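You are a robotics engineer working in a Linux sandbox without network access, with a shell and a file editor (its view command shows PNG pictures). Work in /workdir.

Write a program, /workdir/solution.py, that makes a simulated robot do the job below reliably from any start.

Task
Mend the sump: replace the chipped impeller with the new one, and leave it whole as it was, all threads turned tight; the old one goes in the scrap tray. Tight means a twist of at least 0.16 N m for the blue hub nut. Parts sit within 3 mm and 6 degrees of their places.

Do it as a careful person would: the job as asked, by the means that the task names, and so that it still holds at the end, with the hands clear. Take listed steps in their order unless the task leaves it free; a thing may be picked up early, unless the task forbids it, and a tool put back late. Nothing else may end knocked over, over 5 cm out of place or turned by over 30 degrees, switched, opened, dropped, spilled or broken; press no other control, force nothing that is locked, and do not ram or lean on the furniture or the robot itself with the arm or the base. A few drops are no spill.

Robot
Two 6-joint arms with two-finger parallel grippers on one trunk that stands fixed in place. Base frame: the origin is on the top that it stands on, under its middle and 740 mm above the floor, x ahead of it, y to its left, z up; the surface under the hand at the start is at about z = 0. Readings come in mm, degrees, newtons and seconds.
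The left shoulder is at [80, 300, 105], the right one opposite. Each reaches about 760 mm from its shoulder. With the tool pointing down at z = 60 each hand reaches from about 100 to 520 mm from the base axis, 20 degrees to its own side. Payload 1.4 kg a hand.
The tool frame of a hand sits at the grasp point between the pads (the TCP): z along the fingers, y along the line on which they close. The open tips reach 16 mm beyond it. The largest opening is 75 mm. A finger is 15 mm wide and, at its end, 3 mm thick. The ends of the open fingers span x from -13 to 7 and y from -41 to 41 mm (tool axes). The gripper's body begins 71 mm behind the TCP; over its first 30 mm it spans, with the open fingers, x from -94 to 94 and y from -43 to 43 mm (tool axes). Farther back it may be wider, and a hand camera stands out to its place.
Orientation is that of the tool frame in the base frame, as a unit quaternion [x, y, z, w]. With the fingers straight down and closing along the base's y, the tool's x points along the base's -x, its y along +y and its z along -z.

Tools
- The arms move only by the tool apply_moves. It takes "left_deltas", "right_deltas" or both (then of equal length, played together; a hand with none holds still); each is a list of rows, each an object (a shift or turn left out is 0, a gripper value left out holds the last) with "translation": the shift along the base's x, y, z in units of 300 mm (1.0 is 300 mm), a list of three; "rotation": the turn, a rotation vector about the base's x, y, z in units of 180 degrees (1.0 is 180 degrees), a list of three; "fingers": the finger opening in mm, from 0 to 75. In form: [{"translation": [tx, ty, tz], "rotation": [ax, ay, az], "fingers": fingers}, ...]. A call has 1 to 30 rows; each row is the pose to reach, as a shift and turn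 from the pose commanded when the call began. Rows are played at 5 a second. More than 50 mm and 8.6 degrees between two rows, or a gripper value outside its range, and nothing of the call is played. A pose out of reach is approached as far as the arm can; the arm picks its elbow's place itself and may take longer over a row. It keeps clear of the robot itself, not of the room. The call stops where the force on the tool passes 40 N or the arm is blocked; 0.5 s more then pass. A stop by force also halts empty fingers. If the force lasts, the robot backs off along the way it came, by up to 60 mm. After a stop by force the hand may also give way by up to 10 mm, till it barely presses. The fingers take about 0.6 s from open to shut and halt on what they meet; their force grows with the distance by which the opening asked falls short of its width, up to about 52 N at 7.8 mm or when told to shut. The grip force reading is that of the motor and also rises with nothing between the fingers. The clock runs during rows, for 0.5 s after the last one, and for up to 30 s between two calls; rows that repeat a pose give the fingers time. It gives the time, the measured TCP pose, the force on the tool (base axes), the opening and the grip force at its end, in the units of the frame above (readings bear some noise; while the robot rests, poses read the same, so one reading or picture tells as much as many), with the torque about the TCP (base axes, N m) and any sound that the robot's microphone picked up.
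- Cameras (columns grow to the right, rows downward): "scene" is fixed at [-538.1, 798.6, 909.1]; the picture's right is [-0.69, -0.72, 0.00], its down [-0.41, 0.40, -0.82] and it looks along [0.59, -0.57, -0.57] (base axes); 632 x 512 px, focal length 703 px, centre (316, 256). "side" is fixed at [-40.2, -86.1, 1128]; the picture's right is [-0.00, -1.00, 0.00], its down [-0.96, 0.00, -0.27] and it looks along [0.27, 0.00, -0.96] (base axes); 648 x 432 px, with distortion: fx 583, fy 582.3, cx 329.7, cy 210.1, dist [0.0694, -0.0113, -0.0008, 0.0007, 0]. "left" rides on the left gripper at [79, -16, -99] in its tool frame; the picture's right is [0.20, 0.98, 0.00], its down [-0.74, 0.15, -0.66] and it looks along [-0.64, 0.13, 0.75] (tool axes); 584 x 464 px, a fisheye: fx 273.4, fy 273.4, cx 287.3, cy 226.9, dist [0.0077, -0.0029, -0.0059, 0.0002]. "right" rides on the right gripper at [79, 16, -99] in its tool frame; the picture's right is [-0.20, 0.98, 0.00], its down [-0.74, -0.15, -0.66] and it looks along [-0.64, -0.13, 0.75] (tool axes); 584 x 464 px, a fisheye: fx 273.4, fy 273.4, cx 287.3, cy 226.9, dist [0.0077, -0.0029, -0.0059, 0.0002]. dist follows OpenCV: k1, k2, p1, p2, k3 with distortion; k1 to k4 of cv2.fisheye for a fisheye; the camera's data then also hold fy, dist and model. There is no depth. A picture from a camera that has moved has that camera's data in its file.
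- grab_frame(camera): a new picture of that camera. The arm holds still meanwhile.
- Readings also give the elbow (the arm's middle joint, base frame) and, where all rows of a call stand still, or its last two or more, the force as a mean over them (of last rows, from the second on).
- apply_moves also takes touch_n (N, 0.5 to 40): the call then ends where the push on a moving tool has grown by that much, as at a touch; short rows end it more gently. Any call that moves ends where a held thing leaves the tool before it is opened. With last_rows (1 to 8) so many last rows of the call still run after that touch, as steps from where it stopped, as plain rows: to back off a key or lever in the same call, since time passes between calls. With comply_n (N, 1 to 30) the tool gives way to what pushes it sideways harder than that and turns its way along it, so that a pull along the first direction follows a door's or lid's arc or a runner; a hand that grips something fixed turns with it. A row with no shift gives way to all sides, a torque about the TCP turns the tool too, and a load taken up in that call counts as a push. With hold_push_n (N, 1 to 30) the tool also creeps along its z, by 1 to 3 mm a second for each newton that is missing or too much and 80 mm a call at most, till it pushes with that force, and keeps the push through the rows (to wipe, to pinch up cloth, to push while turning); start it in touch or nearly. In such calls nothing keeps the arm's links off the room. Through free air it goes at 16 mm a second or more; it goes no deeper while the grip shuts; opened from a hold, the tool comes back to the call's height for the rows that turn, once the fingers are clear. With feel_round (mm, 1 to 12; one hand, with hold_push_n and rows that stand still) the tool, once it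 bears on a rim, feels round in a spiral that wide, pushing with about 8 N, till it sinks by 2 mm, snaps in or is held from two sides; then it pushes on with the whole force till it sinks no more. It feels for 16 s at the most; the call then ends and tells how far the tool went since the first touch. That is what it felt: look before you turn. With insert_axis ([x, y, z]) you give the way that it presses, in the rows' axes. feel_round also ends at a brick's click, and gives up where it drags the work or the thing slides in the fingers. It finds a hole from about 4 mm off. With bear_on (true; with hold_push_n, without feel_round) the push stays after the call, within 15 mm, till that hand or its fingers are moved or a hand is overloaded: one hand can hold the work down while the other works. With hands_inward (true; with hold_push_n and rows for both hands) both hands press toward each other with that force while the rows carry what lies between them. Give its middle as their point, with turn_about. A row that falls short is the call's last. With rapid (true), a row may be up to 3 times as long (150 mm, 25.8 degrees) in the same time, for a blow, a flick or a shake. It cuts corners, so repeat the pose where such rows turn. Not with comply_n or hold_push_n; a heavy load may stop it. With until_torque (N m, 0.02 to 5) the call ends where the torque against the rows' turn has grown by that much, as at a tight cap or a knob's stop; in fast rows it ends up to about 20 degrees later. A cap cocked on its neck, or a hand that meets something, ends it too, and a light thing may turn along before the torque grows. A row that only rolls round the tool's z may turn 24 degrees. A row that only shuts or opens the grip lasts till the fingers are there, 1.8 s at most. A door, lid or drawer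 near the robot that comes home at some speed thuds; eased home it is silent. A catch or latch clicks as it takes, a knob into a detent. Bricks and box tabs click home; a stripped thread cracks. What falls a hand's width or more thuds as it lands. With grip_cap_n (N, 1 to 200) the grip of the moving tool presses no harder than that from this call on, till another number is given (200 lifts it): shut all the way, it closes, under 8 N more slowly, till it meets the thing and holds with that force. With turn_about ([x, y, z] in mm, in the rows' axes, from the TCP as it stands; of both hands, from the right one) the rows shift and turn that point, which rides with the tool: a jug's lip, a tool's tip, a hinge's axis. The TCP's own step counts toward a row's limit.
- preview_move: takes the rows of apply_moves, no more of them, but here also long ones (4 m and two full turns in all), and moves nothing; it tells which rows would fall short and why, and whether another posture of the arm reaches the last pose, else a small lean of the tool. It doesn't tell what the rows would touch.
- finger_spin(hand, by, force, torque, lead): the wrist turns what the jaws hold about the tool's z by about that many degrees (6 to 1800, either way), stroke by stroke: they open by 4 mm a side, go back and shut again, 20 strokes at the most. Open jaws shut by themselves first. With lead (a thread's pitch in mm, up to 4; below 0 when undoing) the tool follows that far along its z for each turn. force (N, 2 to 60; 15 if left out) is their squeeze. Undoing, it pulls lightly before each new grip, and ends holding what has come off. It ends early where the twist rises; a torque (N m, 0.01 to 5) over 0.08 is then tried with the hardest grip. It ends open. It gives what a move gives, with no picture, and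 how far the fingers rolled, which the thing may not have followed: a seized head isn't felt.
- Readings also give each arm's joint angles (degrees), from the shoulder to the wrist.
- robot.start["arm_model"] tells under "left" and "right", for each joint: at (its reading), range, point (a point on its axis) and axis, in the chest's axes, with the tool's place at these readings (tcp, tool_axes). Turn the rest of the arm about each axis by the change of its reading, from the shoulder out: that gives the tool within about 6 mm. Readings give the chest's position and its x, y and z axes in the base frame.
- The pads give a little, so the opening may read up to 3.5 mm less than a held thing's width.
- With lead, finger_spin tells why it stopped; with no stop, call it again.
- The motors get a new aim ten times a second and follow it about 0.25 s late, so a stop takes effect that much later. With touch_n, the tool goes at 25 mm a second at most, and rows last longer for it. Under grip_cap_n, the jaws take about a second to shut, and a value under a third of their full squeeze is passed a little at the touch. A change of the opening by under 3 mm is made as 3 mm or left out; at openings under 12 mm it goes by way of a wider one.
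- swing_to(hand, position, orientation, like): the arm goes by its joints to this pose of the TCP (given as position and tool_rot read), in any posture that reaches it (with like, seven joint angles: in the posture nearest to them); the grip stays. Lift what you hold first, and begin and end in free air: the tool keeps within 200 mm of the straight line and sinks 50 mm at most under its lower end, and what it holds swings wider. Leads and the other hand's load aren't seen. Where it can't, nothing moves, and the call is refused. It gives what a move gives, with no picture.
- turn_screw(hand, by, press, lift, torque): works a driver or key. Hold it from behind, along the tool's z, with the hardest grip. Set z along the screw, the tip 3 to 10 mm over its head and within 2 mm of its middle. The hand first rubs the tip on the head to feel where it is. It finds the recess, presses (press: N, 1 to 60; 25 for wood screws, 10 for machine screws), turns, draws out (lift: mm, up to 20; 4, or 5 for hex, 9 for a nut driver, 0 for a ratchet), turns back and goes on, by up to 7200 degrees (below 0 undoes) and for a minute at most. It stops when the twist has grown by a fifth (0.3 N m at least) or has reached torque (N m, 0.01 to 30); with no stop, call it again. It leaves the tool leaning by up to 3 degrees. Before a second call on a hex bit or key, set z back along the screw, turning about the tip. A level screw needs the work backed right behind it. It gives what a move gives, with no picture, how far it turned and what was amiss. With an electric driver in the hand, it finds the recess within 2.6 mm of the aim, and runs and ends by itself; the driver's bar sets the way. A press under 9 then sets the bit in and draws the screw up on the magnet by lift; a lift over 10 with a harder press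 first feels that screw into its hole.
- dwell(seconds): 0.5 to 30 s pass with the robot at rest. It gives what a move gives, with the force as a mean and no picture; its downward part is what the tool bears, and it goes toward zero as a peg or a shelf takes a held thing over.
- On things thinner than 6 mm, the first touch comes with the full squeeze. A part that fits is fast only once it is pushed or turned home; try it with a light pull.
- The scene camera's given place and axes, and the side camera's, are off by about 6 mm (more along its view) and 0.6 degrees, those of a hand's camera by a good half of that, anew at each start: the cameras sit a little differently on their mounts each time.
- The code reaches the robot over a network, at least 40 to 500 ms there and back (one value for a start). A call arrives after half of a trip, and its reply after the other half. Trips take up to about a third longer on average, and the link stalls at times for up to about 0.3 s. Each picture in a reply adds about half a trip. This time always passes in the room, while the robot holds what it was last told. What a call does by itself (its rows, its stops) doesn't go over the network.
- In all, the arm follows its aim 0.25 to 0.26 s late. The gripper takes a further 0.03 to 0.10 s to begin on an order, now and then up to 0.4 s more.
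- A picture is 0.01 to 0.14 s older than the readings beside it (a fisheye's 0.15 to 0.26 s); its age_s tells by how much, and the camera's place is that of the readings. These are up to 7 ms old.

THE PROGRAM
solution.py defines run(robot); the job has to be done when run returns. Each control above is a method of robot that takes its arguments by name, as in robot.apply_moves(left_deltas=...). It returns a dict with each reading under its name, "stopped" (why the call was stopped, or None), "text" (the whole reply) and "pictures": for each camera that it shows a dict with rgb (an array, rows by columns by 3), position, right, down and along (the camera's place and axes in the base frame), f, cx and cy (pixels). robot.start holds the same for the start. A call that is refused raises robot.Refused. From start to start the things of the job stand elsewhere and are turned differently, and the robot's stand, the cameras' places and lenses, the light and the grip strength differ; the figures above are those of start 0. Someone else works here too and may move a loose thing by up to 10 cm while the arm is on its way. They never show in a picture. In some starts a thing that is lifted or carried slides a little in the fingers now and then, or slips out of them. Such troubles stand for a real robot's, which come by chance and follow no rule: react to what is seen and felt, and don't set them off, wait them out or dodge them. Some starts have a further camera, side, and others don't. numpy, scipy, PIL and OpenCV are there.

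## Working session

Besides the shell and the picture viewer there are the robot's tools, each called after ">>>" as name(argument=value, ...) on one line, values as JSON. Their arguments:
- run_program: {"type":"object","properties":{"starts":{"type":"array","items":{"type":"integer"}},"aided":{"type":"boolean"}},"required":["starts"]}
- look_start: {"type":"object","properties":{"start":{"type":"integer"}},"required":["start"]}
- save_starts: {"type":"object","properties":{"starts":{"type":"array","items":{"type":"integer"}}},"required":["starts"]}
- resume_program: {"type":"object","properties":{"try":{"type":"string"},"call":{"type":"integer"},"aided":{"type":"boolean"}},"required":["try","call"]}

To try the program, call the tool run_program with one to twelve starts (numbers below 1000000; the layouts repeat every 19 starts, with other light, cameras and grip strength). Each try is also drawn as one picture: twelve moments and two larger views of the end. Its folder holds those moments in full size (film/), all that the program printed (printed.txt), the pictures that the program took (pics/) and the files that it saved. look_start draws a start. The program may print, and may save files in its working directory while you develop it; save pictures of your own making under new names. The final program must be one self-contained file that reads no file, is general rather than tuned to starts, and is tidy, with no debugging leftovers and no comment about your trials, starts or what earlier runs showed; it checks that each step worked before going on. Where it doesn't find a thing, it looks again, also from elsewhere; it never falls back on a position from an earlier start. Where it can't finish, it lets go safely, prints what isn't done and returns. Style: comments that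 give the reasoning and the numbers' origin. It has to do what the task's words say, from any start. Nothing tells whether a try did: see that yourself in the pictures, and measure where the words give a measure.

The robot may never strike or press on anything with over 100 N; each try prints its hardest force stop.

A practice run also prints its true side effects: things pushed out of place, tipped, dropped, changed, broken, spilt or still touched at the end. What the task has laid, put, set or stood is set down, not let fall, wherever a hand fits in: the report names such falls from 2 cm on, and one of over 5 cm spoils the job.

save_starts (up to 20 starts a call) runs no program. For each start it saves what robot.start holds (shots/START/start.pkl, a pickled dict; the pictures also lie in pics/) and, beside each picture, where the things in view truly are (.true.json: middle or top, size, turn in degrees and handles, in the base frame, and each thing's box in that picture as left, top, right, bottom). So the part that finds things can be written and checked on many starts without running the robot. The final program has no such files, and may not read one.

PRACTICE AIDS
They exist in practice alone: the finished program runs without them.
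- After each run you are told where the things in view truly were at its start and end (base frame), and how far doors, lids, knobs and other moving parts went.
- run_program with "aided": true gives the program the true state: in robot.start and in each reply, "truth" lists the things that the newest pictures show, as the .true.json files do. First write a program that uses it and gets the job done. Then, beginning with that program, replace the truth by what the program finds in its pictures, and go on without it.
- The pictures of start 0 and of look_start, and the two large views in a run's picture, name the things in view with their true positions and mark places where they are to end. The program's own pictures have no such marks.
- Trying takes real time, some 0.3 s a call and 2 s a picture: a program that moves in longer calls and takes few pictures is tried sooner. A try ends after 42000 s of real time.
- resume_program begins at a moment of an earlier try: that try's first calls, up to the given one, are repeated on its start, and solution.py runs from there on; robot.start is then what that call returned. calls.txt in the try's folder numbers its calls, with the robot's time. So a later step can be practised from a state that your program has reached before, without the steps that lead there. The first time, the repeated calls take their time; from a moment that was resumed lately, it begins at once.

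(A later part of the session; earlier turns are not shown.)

View /workdir/runs/036_start412/film.png

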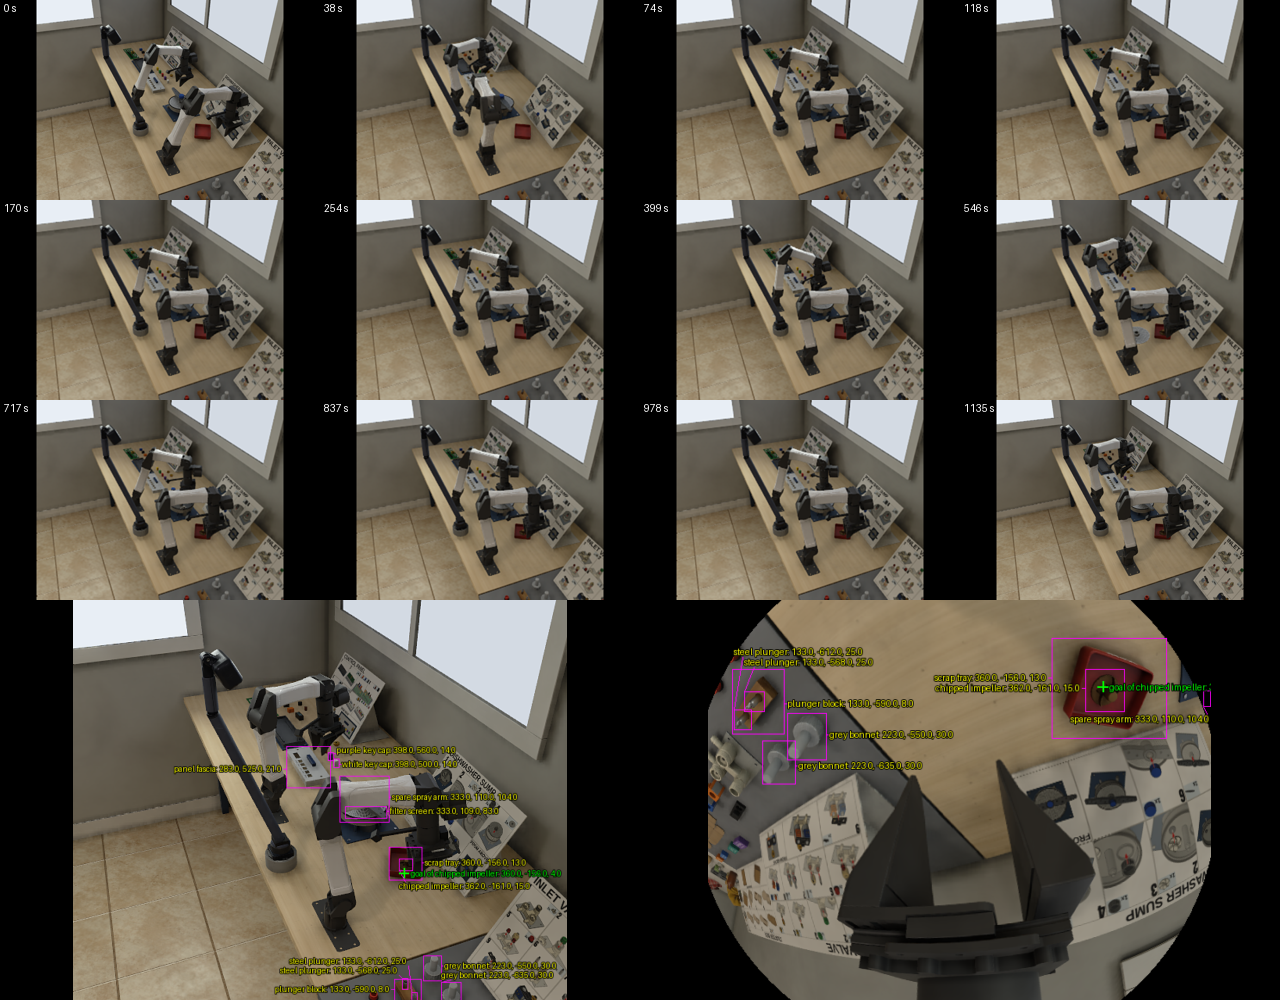

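```bash
cd /workdir; wc -l src/*.py; cat src/p7_job.py
```

```text
   28 src/d_cover.py
   30 src/d_drop.py
    9 src/d_plan.py
   22 src/d_prev.py
  134 src/dev.py
   43 src/off.py
  158 src/p1_geometry.py
  209 src/p2_vision.py
  159 src/p3_shapes.py
  259 src/p4_bench.py
  366 src/p5_hand.py
  157 src/p6_plan.py
  436 src/p7_job.py
 2010 total
# ---------------------------------------------------------------------------------------------
# The job
# ---------------------------------------------------------------------------------------------

PITCH = 1.75  # of the nut's thread
NUT_GRIP = 26  # the pads then slip at about 0.5 N m, which spares the thread
TIGHT = 0.42  # N m as read: the 0.16 asked for, up to 0.15 of the wrist's friction, and a reserve
MISHAPS = 15  # so many steps may go wrong before the job is given up


class Job:
    def __init__(self, robot):
        self.bench = Bench(robot)
        self.hands = [Hand(self.bench, name) for name in ('left', 'right')]
        self.planner = Planner(self.bench, self.hands)
        self.begun = self.tight = self.done = False
        self.undone = 0  # the nut's turn from where it was tight

    # What comes next

    def left_to_do(self):
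        """The parts that are not yet where they are to end, in the order of their steps."""
        bench = self.bench
        order = [bench.old, bench.new, bench.screen, bench.arm, bench.nut]
        while order and order[0].state == ('scrapped' if order[0] is bench.old else 'seated'):
            if order.pop(0) is bench.nut and not self.tight:
                return [bench.nut]
        return order

    def advance(self):
        """Takes the next step. The state of things alone tells which, also after a mishap."""
        bench, to_do = self.bench, self.left_to_do()
        full = [hand for hand in self.hands if hand.held]
        lost = [part for part in bench.parts if part.state == 'lost']
        in_the_way = [part for part in to_do[1:] if part.aboard]
        if not self.begun:
            self.begin()
        elif full:
            self.empty(full[0])
        elif lost:
            self.search(lost[0])
        elif in_the_way:
            self.take_off(in_the_way[-1])
        elif not to_do:
            self.finish()
        elif to_do[0] is bench.old:
            self.scrap(bench.old)
        else:
            self.put_on(to_do[0])

    # Looking round

    def lookout(self, hand, bearing=-15, out=220, roll=0):
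        """A pose high over the bench, by default the hand's rest. Angles count inward."""
        bearing, roll = -hand.side * bearing, -hand.side * roll
        return pointing(hand.foot + heading(bearing) * out + (0, 0, 185), bearing + roll)

    def make_way(self, but=None):
        for hand in self.hands:
            rest = self.lookout(hand)
            if hand is not but and np.linalg.norm(step(hand.pose, rest)[:3]) > 30:
                hand.travel(rest)

    def look_at(self, place, hand=None):
        """A view of a place from high above, by the nearer hand unless one is named."""
        hand = hand or min(self.hands, key=lambda hand: hand.polar(place)[1])
        self.make_way(hand)
        bearing, out = hand.polar(place)
        for farthest, roll in itertools.product((400, 300, 140), (0, -45, 45)):
            spot = hand.foot + heading(bearing) * np.clip(out - 30, 140, farthest) + (0, 0, 175)
            pose = pointing(spot, bearing + roll)
            if hand.allows(hand.route(hand.pose, pose, hand.held, hand.in_hand)):
                hand.travel(pose)
                break
        return hand.look()

    def survey(self):
        """Both hands look all over the bench. This calibrates them, too."""
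        views = []
        for hand in self.hands:
            self.make_way(hand)
            seen = []
            for post in (10, 260, 25), (50, 250, 0), (85, 190, -35), (30, 180, -40), (-15, 220, 0):
                hand.travel(self.lookout(hand, *post), fingers=75)
                view = hand.look()
                seen += [view] if view.sighted or len(hand.sightings) >= 3 else []
            if len(hand.sightings) < 3:
                raise Mishap(f'the {hand.name} hand has not seen the sump')
            hand.wood = wood_in(seen)
            for view in seen:
                view.compare_with(hand.wood)
            views += seen
        self.bench.chart(views, untouched=not self.begun)
        for part in self.bench.parts:
            if part.state == 'lost' or part.state == 'loose' and not part.aboard:
                if not self.bench.find(part, views):
                    part.state = 'lost'

    def begin(self):
        for hand in self.hands:
            hand.slide(self.lookout(hand), pace=30)
        self.survey()
        self.planner.find_berths()
        self.begun = True

    def search(self, part):
        """Finds a part that is not where it was: it may have been moved, or have fallen."""
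        bench, views = self.bench, []
        for hand in self.hands:
            self.withdraw(hand)
        for aside in (0, 0, 0), (-70, 70, 0), (-70, -70, 0):
            views.append(self.look_at(part.pose[:3, 3] + aside))
            if part is bench.old and bench.in_tray(views[-1]):
                part.state = 'scrapped'
                return
            if (on_sump(part.pose) and bench.find_aboard(part, views[-1])
                    or bench.find(part, views, within=160)):
                return
        self.survey()
        if part.state == 'lost':
            raise GiveUp(f'the {part.name} is nowhere to be seen')

    def locate(self, part, view):
        """Takes the pose of a part that is at rest from a close view."""
        if not part.aboard:
            found = self.bench.find(part, [view], within=130)
        elif found := (pose := self.bench.inspect(part, view)) is not None:
            off = step(part.seat, pose)
            if part.state == 'seated' and part is not self.bench.nut and off[2] < 3:
                pose = upright(part.seat[:3, 3], yaw_of(pose))  # its seat holds it truer than that
            part.pose = pose
        if not found:
            part.state = 'lost'
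            raise Mishap(f'the {part.name} is not where it was')

    # Taking and setting down

    def plan(self, part, goal):
        """A way to take a part to the goal, else to any place; with a margin if there is one."""
        self.make_way()
        for hand in self.hands:  # the robot judges a way with the fingers as they stand
            hand.set_fingers(part.hub + GAP)
        for margin in MARGIN, 0:
            way = goal is not None and self.planner.carry(part, [(0, goal)], margin)
            if way := way or self.planner.carry(part, self.planner.places_for(part), margin):
                return way
        raise Mishap(f'neither hand can take the {part.name}')

    def reach_for(self, part, goal):
        """Brings open fingers round a part's hub, ready to take it to the goal (or any place)."""
        for _ in range(4):
            way, before = self.plan(part, goal), part.pose
            hand = way.hand
            hand.travel(self.planner.hover(part, way.grip))
            self.locate(part, hand.look())
            change, tool = step(before, part.pose), part.pose @ inverse(way.grip)
            if (np.linalg.norm(change[:3]) < 15 and np.linalg.norm(change[3:]) < 10
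                    and hand.allows([], tool)):
                hand.slide(raised(tool, 25))
                hand.settle(raised(tool, 20), 2)
                hand.slide(tool)
                hand.settle(tool, 0.8)
                return way
        raise Mishap(f'the {part.name} does not stay in one place')

    def pick_up(self, part, way):
        hand = way.hand
        if part.state != 'seated':
            hand.take(part)
        elif part is self.bench.nut:
            self.undo_nut(way._replace(goal=part.pose))
        else:
            hand.take(part)
            if not part.wide:
                self.pull_off(hand)
        self.lift(hand)

    def pull_off(self, hand):
        """An impeller is a push fit, which takes 5 to about 25 N."""
        rest, start = hand.aim, hand.pose
        for force in range(6, 40, 3):
            hand.press(rest, force)
            if step(start, hand.pose)[2] > 6:
                return hand.relax()
        raise Mishap(f'the {hand.held.name} does not come off')

    def lift(self, hand):
        part, pose = hand.held, hand.held_pose
        top = raised(hand.pose, self.planner.lift_from(part, pose))
        hand.slide(top, pace=10)
        hand.settle(top, 2)
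        if step(hand.pose, top)[2] > 4:
            raise Mishap(f'the {part.name} sticks')
        hand.look()

    def set_down(self, hand, pose, state):
        part = hand.held
        hand.travel(raised(hand.carrying(pose), 50))
        hand.look()
        hand.slide(raised(hand.carrying(pose), 16))
        hand.settle(raised(hand.carrying(pose), 12), 3)
        if hand.lower(hand.carrying(pose)) > 9:
            self.bench.mark(part.distance(MAP, pose) < 0, False)
            raise Mishap(f'something is in the way of the {part.name}')
        hand.relax()
        hand.let_go(state)
        hand.slide(raised(hand.pose, 65))

    def park(self, hand, pose):
        part = hand.held
        self.set_down(hand, pose, 'loose')
        self.locate(part, hand.look())

    def empty(self, hand):
        """Frees a hand after a mishap. What is fast stays; else it is set down on bare table."""
        part = hand.held
        if on_sump(hand.held_pose) and self.planner.lift_from(part, hand.held_pose) > 3:
            if not hand.comes_up():
                home = part is self.bench.nut or step(part.seat, hand.held_pose)[2] < 3
                hand.let_go('seated' if home else 'loose')
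                return self.withdraw(hand)
        self.lift(hand)
        self.park(hand, self.planner.drop_off(hand))

    def withdraw(self, hand):
        """Takes the open hand straight up, over the sump's height."""
        if hand.pose[2, 3] < 160:
            hand.slide(raised(hand.pose, 165 - hand.pose[2, 3]))

    # The nut

    def stroke(self, way, start, end, lift=0):
        """The tool's poses as it turns the nut, at the height that the nut now has.

        The angles count from the way's goal, which is the strokes' anticlockwise end.
        """
        height = POST_TOP + self.undone * PITCH / 360 + lift
        angles = np.linspace(start, end, 2 + int(abs(end - start) / 7.6))[1:]
        return [upright((0, 0, height), yaw_of(way.goal) + angle) @ inverse(way.grip)
                for angle in angles]

    def regrip(self, way, start, end, force):
        """Turns the open hand back, and takes the nut anew."""
        poses = self.stroke(way, start, end)
        way.hand.follow(poses)
        way.hand.settle(poses[-1], 1.2)
        self.bench.nut.pose = poses[-1] @ way.grip
        way.hand.take(self.bench.nut, force)

    def undo_nut(self, way):
        hand, self.tight = way.hand, False
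        while self.undone < 3600:  # the stud has under seven turns of thread
            self.regrip(way, 0, -STROKE, GRIP)
            self.undone += STROKE
            turn = self.stroke(way, -STROKE, 0)
            # Towards the stroke's end the hand pulls, so that a free nut comes up at once.
            pulls = np.linspace(0, 10, len(turn))
            hand.follow([raised(pose, pull) for pose, pull in zip(turn, pulls)])
            if step(turn[-1], hand.pose)[2] > 6:
                return
            hand.follow(turn[-1:])
            hand.let_go('seated')
        raise GiveUp('the nut does not come off')

    def start_nut(self, hand, goal):
        """Sets the nut on the stud and gives it a stroke; True if the thread has taken it."""
        hand.lower(hand.carrying(goal))
        hand.relax()
        hand.set_fingers(0, NUT_GRIP)
        self.undone = (goal[2, 3] - POST_TOP) * 360 / PITCH - STROKE
        way = Carry(hand, hand.in_hand, goal)
        hand.follow(self.stroke(way, 0, -STROKE, -4))
        if not hand.comes_up():
            return True
        hand.follow(self.stroke(way, -STROKE, 0, 12))
        hand.set_fingers(0)
        return False

    def tighten_nut(self, way, start):
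        """Screws the nut down; the open hand stands at the angle start of its stroke."""
        hand = way.hand
        while self.undone > -600:
            self.regrip(way, start, 0, NUT_GRIP)
            self.undone -= STROKE
            turn, start = self.stroke(way, 0, -STROKE, -2), -STROKE
            twist = 0
            if not hand.follow(turn, until_torque=0.12):
                # The twist has begun to rise: on by 3 degrees at a time, to the thread's stop.
                for angle in np.arange(wrapped(yaw_of(hand.pose) - yaw_of(turn[-1])), 0, -3):
                    hand.follow([upright((0, 0, 0), angle) @ turn[-1]])
                    if (twist := abs(hand.reading('torque')[2])) > TIGHT:
                        hand.relax()
                        break
            hand.let_go('seated')
            if twist > TIGHT:
                return
        raise Mishap('the nut does not draw tight')

    # Fitting the other parts

    def slip_on(self, hand, goal):
        """Lowers the held part over its post or shaft; False if it stands on top of that."""
        part = hand.held
        stands = hand.lower(hand.carrying(raised(goal, -5))) > 3
        if stands and not hand.feel_in(hand.carrying(goal)):
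            return False
        if hand.lower(hand.carrying(upright(part.seat[:3, 3], yaw_of(goal)))) > 6:
            raise Mishap(f'the {part.name} sticks on its way down')
        return True

    def snap_on(self, hand, goal):
        """Presses the impeller onto its shaft; True if it then withstands a light pull."""
        if not self.slip_on(hand, goal):
            return False
        hand.relax()
        rest = hand.aim
        for force in range(6, 31, 3):
            hand.press(rest, -force)
            if self.bench.heard('snap'):
                break
        hand.play([rest])
        return not hand.comes_up()

    def fit(self, hand, yaw):
        """Brings the held part over its seat, lines it up by sight, and puts it home."""
        part, bench = hand.held, self.bench
        mouth, put_home = {bench.nut: (STUD_TOP - 1, self.start_nut),
                           bench.new: (SHAFT_TOP, self.snap_on)}.get(part, (POST_TOP, self.slip_on))
        entry = upright((*part.seat[:2, 3], mouth), yaw)
        top = raised(entry, max(self.planner.lift_from(part, entry), 14))
        hand.travel(hand.carrying(raised(top, 4)))
        hand.look()
        hand.settle(hand.carrying(top), 2)
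        # The holes leave 0.7 mm of play, and the pictures are about as good as that.
        for aside in [np.zeros(3)] * 2 + list(1.5 * heading(np.arange(0, 360, 120))):
            goal = frame(aside) @ entry
            hand.slide(hand.carrying(raised(goal, 10)), pace=8)
            hand.settle(hand.carrying(raised(goal, 8)), 1)
            hand.look()
            for height in 8, 5, 2.5:
                hand.settle(hand.carrying(raised(goal, height)), 0.4)
            if put_home(hand, goal):
                hand.relax()
                return hand.let_go('seated')
        raise Mishap(f'the {part.name} does not go home')

    # The steps

    def take_off(self, part):
        berth = self.planner.berths.get(part)
        # Something may have been put there in the meantime.
        if berth is not None and not self.bench.is_free(part, berth, self.look_at(berth[:3, 3])):
            self.make_way()
            self.planner.find_berths()
            raise Mishap(f'the place for the {part.name} is taken')
        way = self.reach_for(part, berth)
        self.pick_up(part, way)
        self.planner.berths.pop(part, None)
        self.park(way.hand, way.goal)

    def fetch(self, part, goal):
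        """Picks a part up for its goal. If no hand reaches both, it is first moved nearer."""
        way = self.reach_for(part, goal)
        self.pick_up(part, way)
        if np.linalg.norm(step(way.goal, goal)[:3]) > 1:
            self.park(way.hand, way.goal)
            raise Mishap(f'the {part.name} had to be set down on the way')
        return way

    def scrap(self, part):
        bench = self.bench
        way = self.fetch(part, raised(bench.tray.pose, 4))
        hand = way.hand
        self.locate(bench.tray, self.look_at(bench.tray.pose[:3, 3], hand))
        self.set_down(hand, upright((*bench.tray.pose[:2, 3], 4), yaw_of(way.goal)), 'scrapped')
        if not bench.in_tray(hand.look()):
            part.state = 'lost'
            raise Mishap(f'the {part.name} is not in the tray')

    def put_on(self, part):
        nut = self.bench.nut
        if part is nut and nut.state == 'seated':  # on its thread, but not yet tight
            way = self.reach_for(nut, nut.seat)
            self.tighten_nut(way._replace(goal=nut.pose), 0)
        else:
            way = self.fetch(part, part.seat)
            self.fit(way.hand, yaw_of(way.goal))
            if part is nut:
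                self.tighten_nut(way, -STROKE)
        self.withdraw(way.hand)
        self.locate(part, way.hand.look())
        if step(part.seat, part.pose)[2] > 2.5:
            if part is nut:  # tight too early: it is cocked on its thread
                return self.take_off(nut)
            part.state = 'loose'
            raise Mishap(f'the {part.name} is not down in its seat')
        self.tight = part is nut

    def finish(self):
        self.make_way()
        self.done = True

    def stand_down(self):
        """Frees the hands and takes them clear, as far as that can be done."""
        for hand in self.hands:
            for way_out in self.empty, self.unload:
                with contextlib.suppress(Mishap, GiveUp, self.bench.robot.Refused):
                    if hand.held:
                        way_out(hand)
        with contextlib.suppress(Mishap, self.bench.robot.Refused):
            self.make_way()

    def unload(self, hand):
        """Sets the held part down on whatever lies straight under it."""
        while hand.held_pose[2, 3] > 0 and hand.lower(raised(hand.pose, -8)) < 0:
            pass
        hand.relax()
        hand.let_go('loose')
        self.withdraw(hand)


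def run(robot):
    job = Job(robot)
    for _ in range(MISHAPS):
        try:
            while not job.done:
                job.advance()
            print('The sump is mended.')
            return
        except (Mishap, robot.Refused) as mishap:
            print(f'Trying again: {mishap}.')
        except Exception as reason:  # whatever it is, nothing may stay in the hands
            print(f'Giving up: {reason}.')
            break
    job.stand_down()
    print('Not in its place, or not fast:', ', '.join(part.name for part in job.left_to_do()))
```

```bash
cd /workdir; md5sum solution.py; cat src/p5_hand.py
```

```text
dfdeea395c78bb8dc040512c5df8bbcc  solution.py
# ---------------------------------------------------------------------------------------------
# A hand: its calibration and its moves
# ---------------------------------------------------------------------------------------------

GRIP = 45  # firm enough that a part does not pivot between the pads when it meets the post
GAP = 14  # by so much the fingers open wider than a hub
COLUMN_RADIUS = 65  # of the robot's mast and of the arms' feet
MOST_LAG = 1.4  # degrees that a command may lead a joint: thrice its friction, or about 7 N
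JOINT_STIFFNESS = np.radians([80, 80, 80, 10, 10, 10])  # N m for each degree


class Hand:
    def __init__(self, bench, name):
        self.bench, self.name = bench, name
        self.side = 1 if name == 'left' else -1
        self.chain = Chain(bench.robot.start, name)
        self.offsets = np.zeros(6)  # the true joint angles less the readings
        self.origin = np.array([280.0, 0, 0])  # the sump in the base frame: ahead, till it is seen
        self.sightings = []
        self.aim = self.joints  # the joint angles last commanded
        self.lag = np.zeros(6)  # by how much the soft joints trail the command in free air
        self.held, self.in_hand = None, None  # a part, and its pose in the tool's frame
        self.wood = None
        self.mount = camera_mount(name)
        self.find_mount(View(bench.robot.start['pictures'][name]))

    # Readings

    def reading(self, key):
        return np.array(self.bench.reply[f'{self.name}_{key}'], float)

    @property
    def joints(self):
        return self.reading('joint angles')[Chain.MOVING]

    @property
    def opening(self):
        return float(self.reading('grip_width'))

    @property
    def pose(self):
        return frame(-self.origin) @ self.chain.forward(self.joints + self.offsets)[0]

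    @property
    def foot(self):
        return self.chain.points[0] * (1, 1, 0) - self.origin

    def polar(self, place):
        """The bearing and the distance of a place from the arm's foot."""
        return bearing_of(place - self.foot), np.hypot(*(place - self.foot)[:2])

    # Seeing

    def find_mount(self, view):
        """The camera sits some millimetres off its place; the fingers in its picture tell how."""
        edges, eye = finger_edges(self.opening), self.mount[:3, 3]
        match = Match(view, self.mount, lambda _: [(edges, [])], np.eye(4), view.blind)
        match.seek(lattice(*[np.arange(-8, 8.1)] * 3), eye, 2.5)
        if match.fit([3, 3, 3, 0.25, 0.25, 0.25], eye, (4, 3, 2, 2)).share > 0.6:
            self.mount = inverse(match.pose) @ self.mount

    def look(self):
        """Takes a picture, and from it the pose of the held part and the hand's own."""
        self.bench.call('dwell', seconds=0.5)  # a picture is up to a quarter of a second old
        view = View(self.bench.robot.grab_frame(camera=self.name)['pictures'][self.name])
        view.mask = view.covered(view.blind, hand_solids(self.opening), inverse(self.mount))
        self.check_hold()
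        if self.held:
            self.see_held(view)
            view.mask = view.covered(view.mask, self.held.solids,
                                     inverse(self.mount) @ self.in_hand)
        view.sighted = self.see_sump(view)
        view.eye = self.pose @ self.mount
        if self.wood is not None:
            view.compare_with(self.wood)
        return view

    def see_held(self, view):
        """The pads centre a part and square it; it may still sit or slide anywhere along them."""
        part = self.held
        spread = [3, 0.5, 3, 0.3, 3 if part.wide else 0.7, 0.01 if part.round else 3]
        height = self.held_pose[2, 3]
        post = post_solids(height + 5) if on_sump(self.held_pose) and height < POST_TOP else []
        mask = view.covered(view.mask, post, inverse(self.pose @ self.mount))
        matches = []
        for pitch in (0, -4, 4, -8, 8, -12, 12, -16, 16) if part.wide else (0,):
            match = Match(view, self.mount, part.shape,
                          stepped(self.in_hand, np.r_[0, 0, 0, 0, pitch, 0], PADS), mask)
            match.seek(lattice(np.arange(-9, 9.1), [0], np.arange(-7, 9.1), [0], [-1.3, 0, 1.3],
                               [0] if part.round else [-2, -1, 0, 1, 2]), PADS, 2)
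            matches.append(match.fit(spread, PADS))
        best = max(matches, key=lambda match: match.count * match.share)
        if best.share > 0.5:
            self.in_hand = best.pose

    def see_sump(self, view):
        self.calibrate()
        tool = self.pose
        match = Match(view, tool @ self.mount, self.bench.shape, np.eye(4), view.mask)
        if len(self.sightings) < 3:
            # Uncalibrated, the hand may be 6 degrees off, and the sump's place is open at first.
            rim = np.array([0, 0, RIM_TOP])
            for reach, pace in ([] if self.sightings else [(204, 6)]) + [(45, 3), (12, 2)]:
                ways = np.arange(-reach, reach + 1, pace)
                heights = [-10, 0, 10] if pace < 6 else [0]
                match.seek(lattice(ways, ways, heights), rim, 1 + pace / 2)
                if pace < 6:
                    match.seek(lattice([0], [0], [0], *[np.arange(-6, 6.1, 1.5)] * 3),
                               placed(match.pose, rim), 3)
            match.fit([15] * 3 + [3] * 3, tool[:3, 3], (10, 7, 5, 3, 2, 2))
        else:
            match.fit([3] * 3 + [0.5] * 3, tool[:3, 3], (7, 5, 3, 2, 2))
        if match.share < 0.55 or match.count < (25 if len(self.sightings) >= 3 else 80):
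            return False
        doubt = np.linalg.inv(match.weight + np.diag([1e-3] * 3 + [1e-2] * 3))
        self.sightings.append((self.joints, inverse(match.pose) @ tool, doubt))
        self.calibrate()
        return True

    def calibrate(self):
        """Fits the joints' offsets and the sump's place to the sightings.

        Fixed offsets leave errors that grow with the change of posture, so a sighting counts
        for less the more its posture differs from the present one.
        """
        prior = np.diag(1 / np.square([1.5] * 6 + [300, 300, 3]))
        for _ in range(4 if self.sightings else 0):
            normal, pull = prior.copy(), -prior @ np.r_[self.offsets, 0, 0, self.origin[2]]
            for joints, seen, doubt in self.sightings:
                pose, slope = self.chain.forward(joints + self.offsets)
                error = step(frame(-self.origin) @ pose, seen)
                slope = np.hstack([slope, -np.eye(6, 3)])
                apart = np.linalg.norm((joints - self.joints) * [1, 1, 1, 1, 1, 0.5])
                noise = np.repeat([0.15 + 0.03 * apart, 0.04 + 0.005 * apart], 3)
                weight = np.linalg.inv(doubt + np.diag(noise ** 2))
                normal += slope.T @ weight @ slope
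                pull += slope.T @ weight @ error
            change = np.linalg.solve(normal, pull)
            self.offsets, self.origin = self.offsets + change[:6], self.origin + change[6:]

    # Reach

    def joints_for(self, pose, margin=3):
        """The readings at which the hand has a pose; None if a joint would be near its end."""
        joints = self.chain.backward(frame(self.origin) @ pose)
        if joints is None:
            return None
        joints = joints - self.offsets
        low, high = self.chain.limits.T
        return joints if np.all((joints > low + margin) & (joints < high - margin)) else None

    def leaning(self, pose):
        """The pose, leaning outward as little as it must: the wrist cannot point down up high."""
        across = heading(self.polar(pose[:3, 3])[0] - 90)
        for lean in range(0, 40, 2):
            leaned = stepped(pose, np.r_[0, 0, 0, across * lean])
            if self.joints_for(leaned, 2) is not None:
                return leaned
        return None

    def from_robot(self, points):
        """How far points are from the mast and the arms' feet. The robot guards only its hands."""
        foot = self.chain.points[0, :2]
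        columns = np.array([foot, (0, 0), foot * (1, -1)]) - self.origin[:2]
        return np.linalg.norm(points[:, None, :2] - columns, axis=-1).min(1) - COLUMN_RADIUS

    def allows(self, route, *poses):
        """Whether the robot finds a route, and then these poses, clear of its own body."""
        if route is None:
            return False
        poses = route[::-3][::-1] + [self.leaning(pose) for pose in poses]
        if any(pose is None for pose in poses):
            return False
        rows = self.rows([self.aim_at(pose) for pose in poses[-30:]])
        reply = self.bench.robot.preview_move(**{f'{self.name}_deltas': rows})
        return 'fall short' not in reply['text']

    # Moving

    def rows(self, aims):
        start = self.chain.forward(self.aim)[0]
        steps = [step(start, self.chain.forward(aim)[0]) for aim in aims]
        return [{'translation': list(by[:3] / 300), 'rotation': list(by[3:] / 180)} for by in steps]

    def play(self, aims, pace=35, fingers=None, **options):
        """Commands the joints through these angles, by at most pace mm and 7.5 degrees a row."""
        fine = [self.aim]
        low, high = self.chain.limits.T
        for aim in np.clip(aims, low + 0.3, high - 0.3):
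            by = step(*(self.chain.forward(joints)[0] for joints in (fine[-1], aim)))
            count = 1 + int(max(np.linalg.norm(by[:3]) / pace, np.linalg.norm(by[3:]) / 7.5))
            fine += list(np.linspace(fine[-1], aim, count + 1)[1:])
        for first in range(1, len(fine), 30):
            chunk = fine[first:first + 30]
            rows = self.rows(chunk)
            if fingers is not None:
                rows = [dict(row, fingers=fingers) for row in rows]
            reply = self.bench.call('apply_moves', **{f'{self.name}_deltas': rows}, **options)
            stopped, short = reply['stopped'], 'out of reach' in reply['text']
            # After a stop or at the end of its reach the robot aims at where it is.
            self.aim = self.joints if stopped or short else chunk[-1]
            self.check_hold()
            if stopped and 'torque' in stopped and 'until_torque' in options:
                return False
            if stopped or short and np.abs(chunk[-1] - self.aim).max() > 2 * MOST_LAG:
                raise Mishap(f'the {self.name} hand was stopped')
        return True

    def aim_at(self, pose):
        joints = None if pose is None else self.joints_for(pose, 0.5)
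        if joints is None:
            raise Mishap(f'a place is beyond the {self.name} hand')
        return joints

    def follow(self, poses, **options):
        return self.play([self.aim_at(pose) + self.lag for pose in poses], **options)

    def slide(self, goal, pace=15, **options):
        """Moves in a straight line."""
        start = self.pose
        by = step(start, goal)
        shares = np.linspace(0, 1, 2 + int(np.linalg.norm(by[:3]) / pace))[1:]
        self.follow([self.leaning(stepped(start, by * share)) for share in shares], **options)

    def settle(self, goal, tolerance):
        """Nudges the hand in free air till it is level with the goal within the tolerance."""
        goal = self.leaning(goal)
        wanted = self.aim_at(goal)
        for _ in range(8):
            error = step(self.pose, goal)
            if np.hypot(*error[:2]) < tolerance and abs(error[2]) < 1.5:
                self.lag = np.clip(self.aim - self.joints, -MOST_LAG / 2, MOST_LAG / 2)
                return
            lead = self.aim - wanted + 0.7 * (wanted - self.joints)
            self.play([wanted + np.clip(lead, -MOST_LAG, MOST_LAG)])

    def route(self, start, goal, part=None, in_hand=None):
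        """Poses that lead round the arm's foot from start to goal, over whatever is in the way."""
        (bearing, out), (end_bearing, end_out) = self.polar(start[:3, 3]), self.polar(goal[:3, 3])
        swing = end_bearing - bearing
        roll, end_roll = wrapped(yaw_of(start) - bearing), wrapped(yaw_of(goal) - end_bearing)
        turn = swing + end_roll - roll
        # What is left of the turn is the change of tilt, taken in the tool's own axes.
        tilting = Rotation.from_matrix((spin(z=turn) @ start[:3, :3]).T @ goal[:3, :3]).as_rotvec()
        length = np.hypot(np.radians(swing) * max(out, end_out), end_out - out)
        points = hand_points(self.opening)
        carried = placed(in_hand, part.underside) if part else points[:1]
        points = np.vstack([points, carried])
        # What has been pushed close to the robot may still be taken away from there.
        nearest = min(self.from_robot(placed(start, carried)).min() - 8, 0)

        def at(share, height):
            place = self.foot + heading(bearing + swing * share) * (out + (end_out - out) * share)
            axes = spin(z=turn * share) @ start[:3, :3] @ spin(*np.degrees(tilting) * share)
            return self.leaning(frame((*place[:2], height), axes))

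        def clear(pose):
            where = placed(pose, points)
            return where[:, 2].min() > CLUTTER_TOP and self.bench.room(where, [part]).min() > 8

        shares = np.linspace(0, 1, 2 + int(max(length / 22, abs(turn) / 7)))
        heights = []
        for share in shares:
            height = start[2, 3] + (goal[2, 3] - start[2, 3]) * share
            while (pose := at(share, height)) is not None and not clear(pose):
                height += 6
            if pose is None or self.from_robot(placed(pose, carried)).min() < nearest:
                return None
            heights.append(height)
        # The arm cuts corners, so it climbs two steps early and sinks two steps late.
        return [at(share, max(heights[max(k - 2, 0):k + 3])) for k, share in enumerate(shares)]

    def travel(self, goal, fingers=None):
        poses = self.route(self.pose, goal, self.held, self.in_hand)
        if poses is None:
            raise Mishap(f'the {self.name} hand finds no clear way')
        self.lag = np.zeros(6)  # it is mostly friction, and so holds only nearby
        self.follow(poses + [self.leaning(goal)], fingers=fingers)

    def press(self, start, force):
        """Pushes up or down on what is held fast, from the command start at which it rested.

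        The joints are springs. Each is wound up by its share of the force, so that the wrist
        puts no bending on the part, as a command that is merely shifted would.
        """
        lever = np.degrees(self.chain.forward(self.joints)[1][2]) / 1000
        self.play([start + force * lever / JOINT_STIFFNESS], pace=6)

    def relax(self):
        """Takes the command back to where the hand is, so that it stays put when it lets go."""
        self.play([self.joints + self.lag])

    def lower(self, goal):
        """Sinks to about the goal till something stops it, and tells how far above it that was.

        Friction drowns a light touch in the force reading; the hand's falling behind shows it.
        """
        for depth in (5, 9, 13):
            self.slide(raised(goal, -depth), pace=8)
            height = step(goal, self.pose)[2]
            if height + depth > 3.5:
                break
        return height

    def feel_in(self, goal):
        """Rubs the held part on what it stands on, in a spiral, till it drops over it.

        The command lies 7 mm deeper, for a push of about 3 N. Friction keeps the part up to 5 mm
        inside the commanded circle.
        """
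        start = self.pose
        middle = frame((*goal[:2, 3], start[2, 3] - 7), goal[:3, :3])
        spiral = np.linspace(1, 9, 224)[:, None] * heading(45 * np.arange(224))
        for asides in np.split(spiral, 16):
            self.follow([self.leaning(frame(aside) @ middle) for aside in asides])
            if step(start, self.pose)[2] < -3:
                return True
        return False

    def comes_up(self):
        """Pulls upward with some 4 N, and tells whether the held part follows."""
        self.relax()
        start, rest = self.pose, self.aim
        self.follow([self.leaning(raised(start, 11))])
        if step(start, self.pose)[2] > 5:
            return True
        self.play([rest])
        return False

    # Gripping

    def set_fingers(self, opening, force=GRIP):
        self.play([self.aim] * 2, fingers=opening, grip_cap_n=force)

    def take(self, part, force=GRIP):
        self.set_fingers(0, force)
        if abs(self.opening - part.hub) > 2.5:
            self.set_fingers(part.hub + GAP)
            raise Mishap(f'the fingers missed the {part.name}')
        # The pads have centred the hub between them.
        in_hand = inverse(self.pose) @ part.pose
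        in_hand[1, 3] -= placed(in_hand, np.array([0, 0, part.grip_height]))[1]
        self.held, self.in_hand, part.state = part, in_hand, 'held'

    def let_go(self, state):
        part, pose = self.held, self.held_pose
        part.pose, part.state, self.held = upright(pose[:3, 3], yaw_of(pose)), state, None
        self.set_fingers(part.hub + GAP)

    def check_hold(self):
        """Fingers that have lost their part run shut, or onto the post."""
        part = self.held
        if part and (self.opening < 0.7 * part.hub or 'left the tool' in self.bench.reply['text']):
            part.pose, part.state, self.held = self.held_pose, 'lost', None
            self.set_fingers(part.hub + GAP)
            raise Mishap(f'the {part.name} slipped out of the {self.name} hand')

    def carrying(self, pose):
        """The tool's pose at which the held part has this pose."""
        return pose @ inverse(self.in_hand)

    @property
    def held_pose(self):
        return self.pose @ self.in_hand
```

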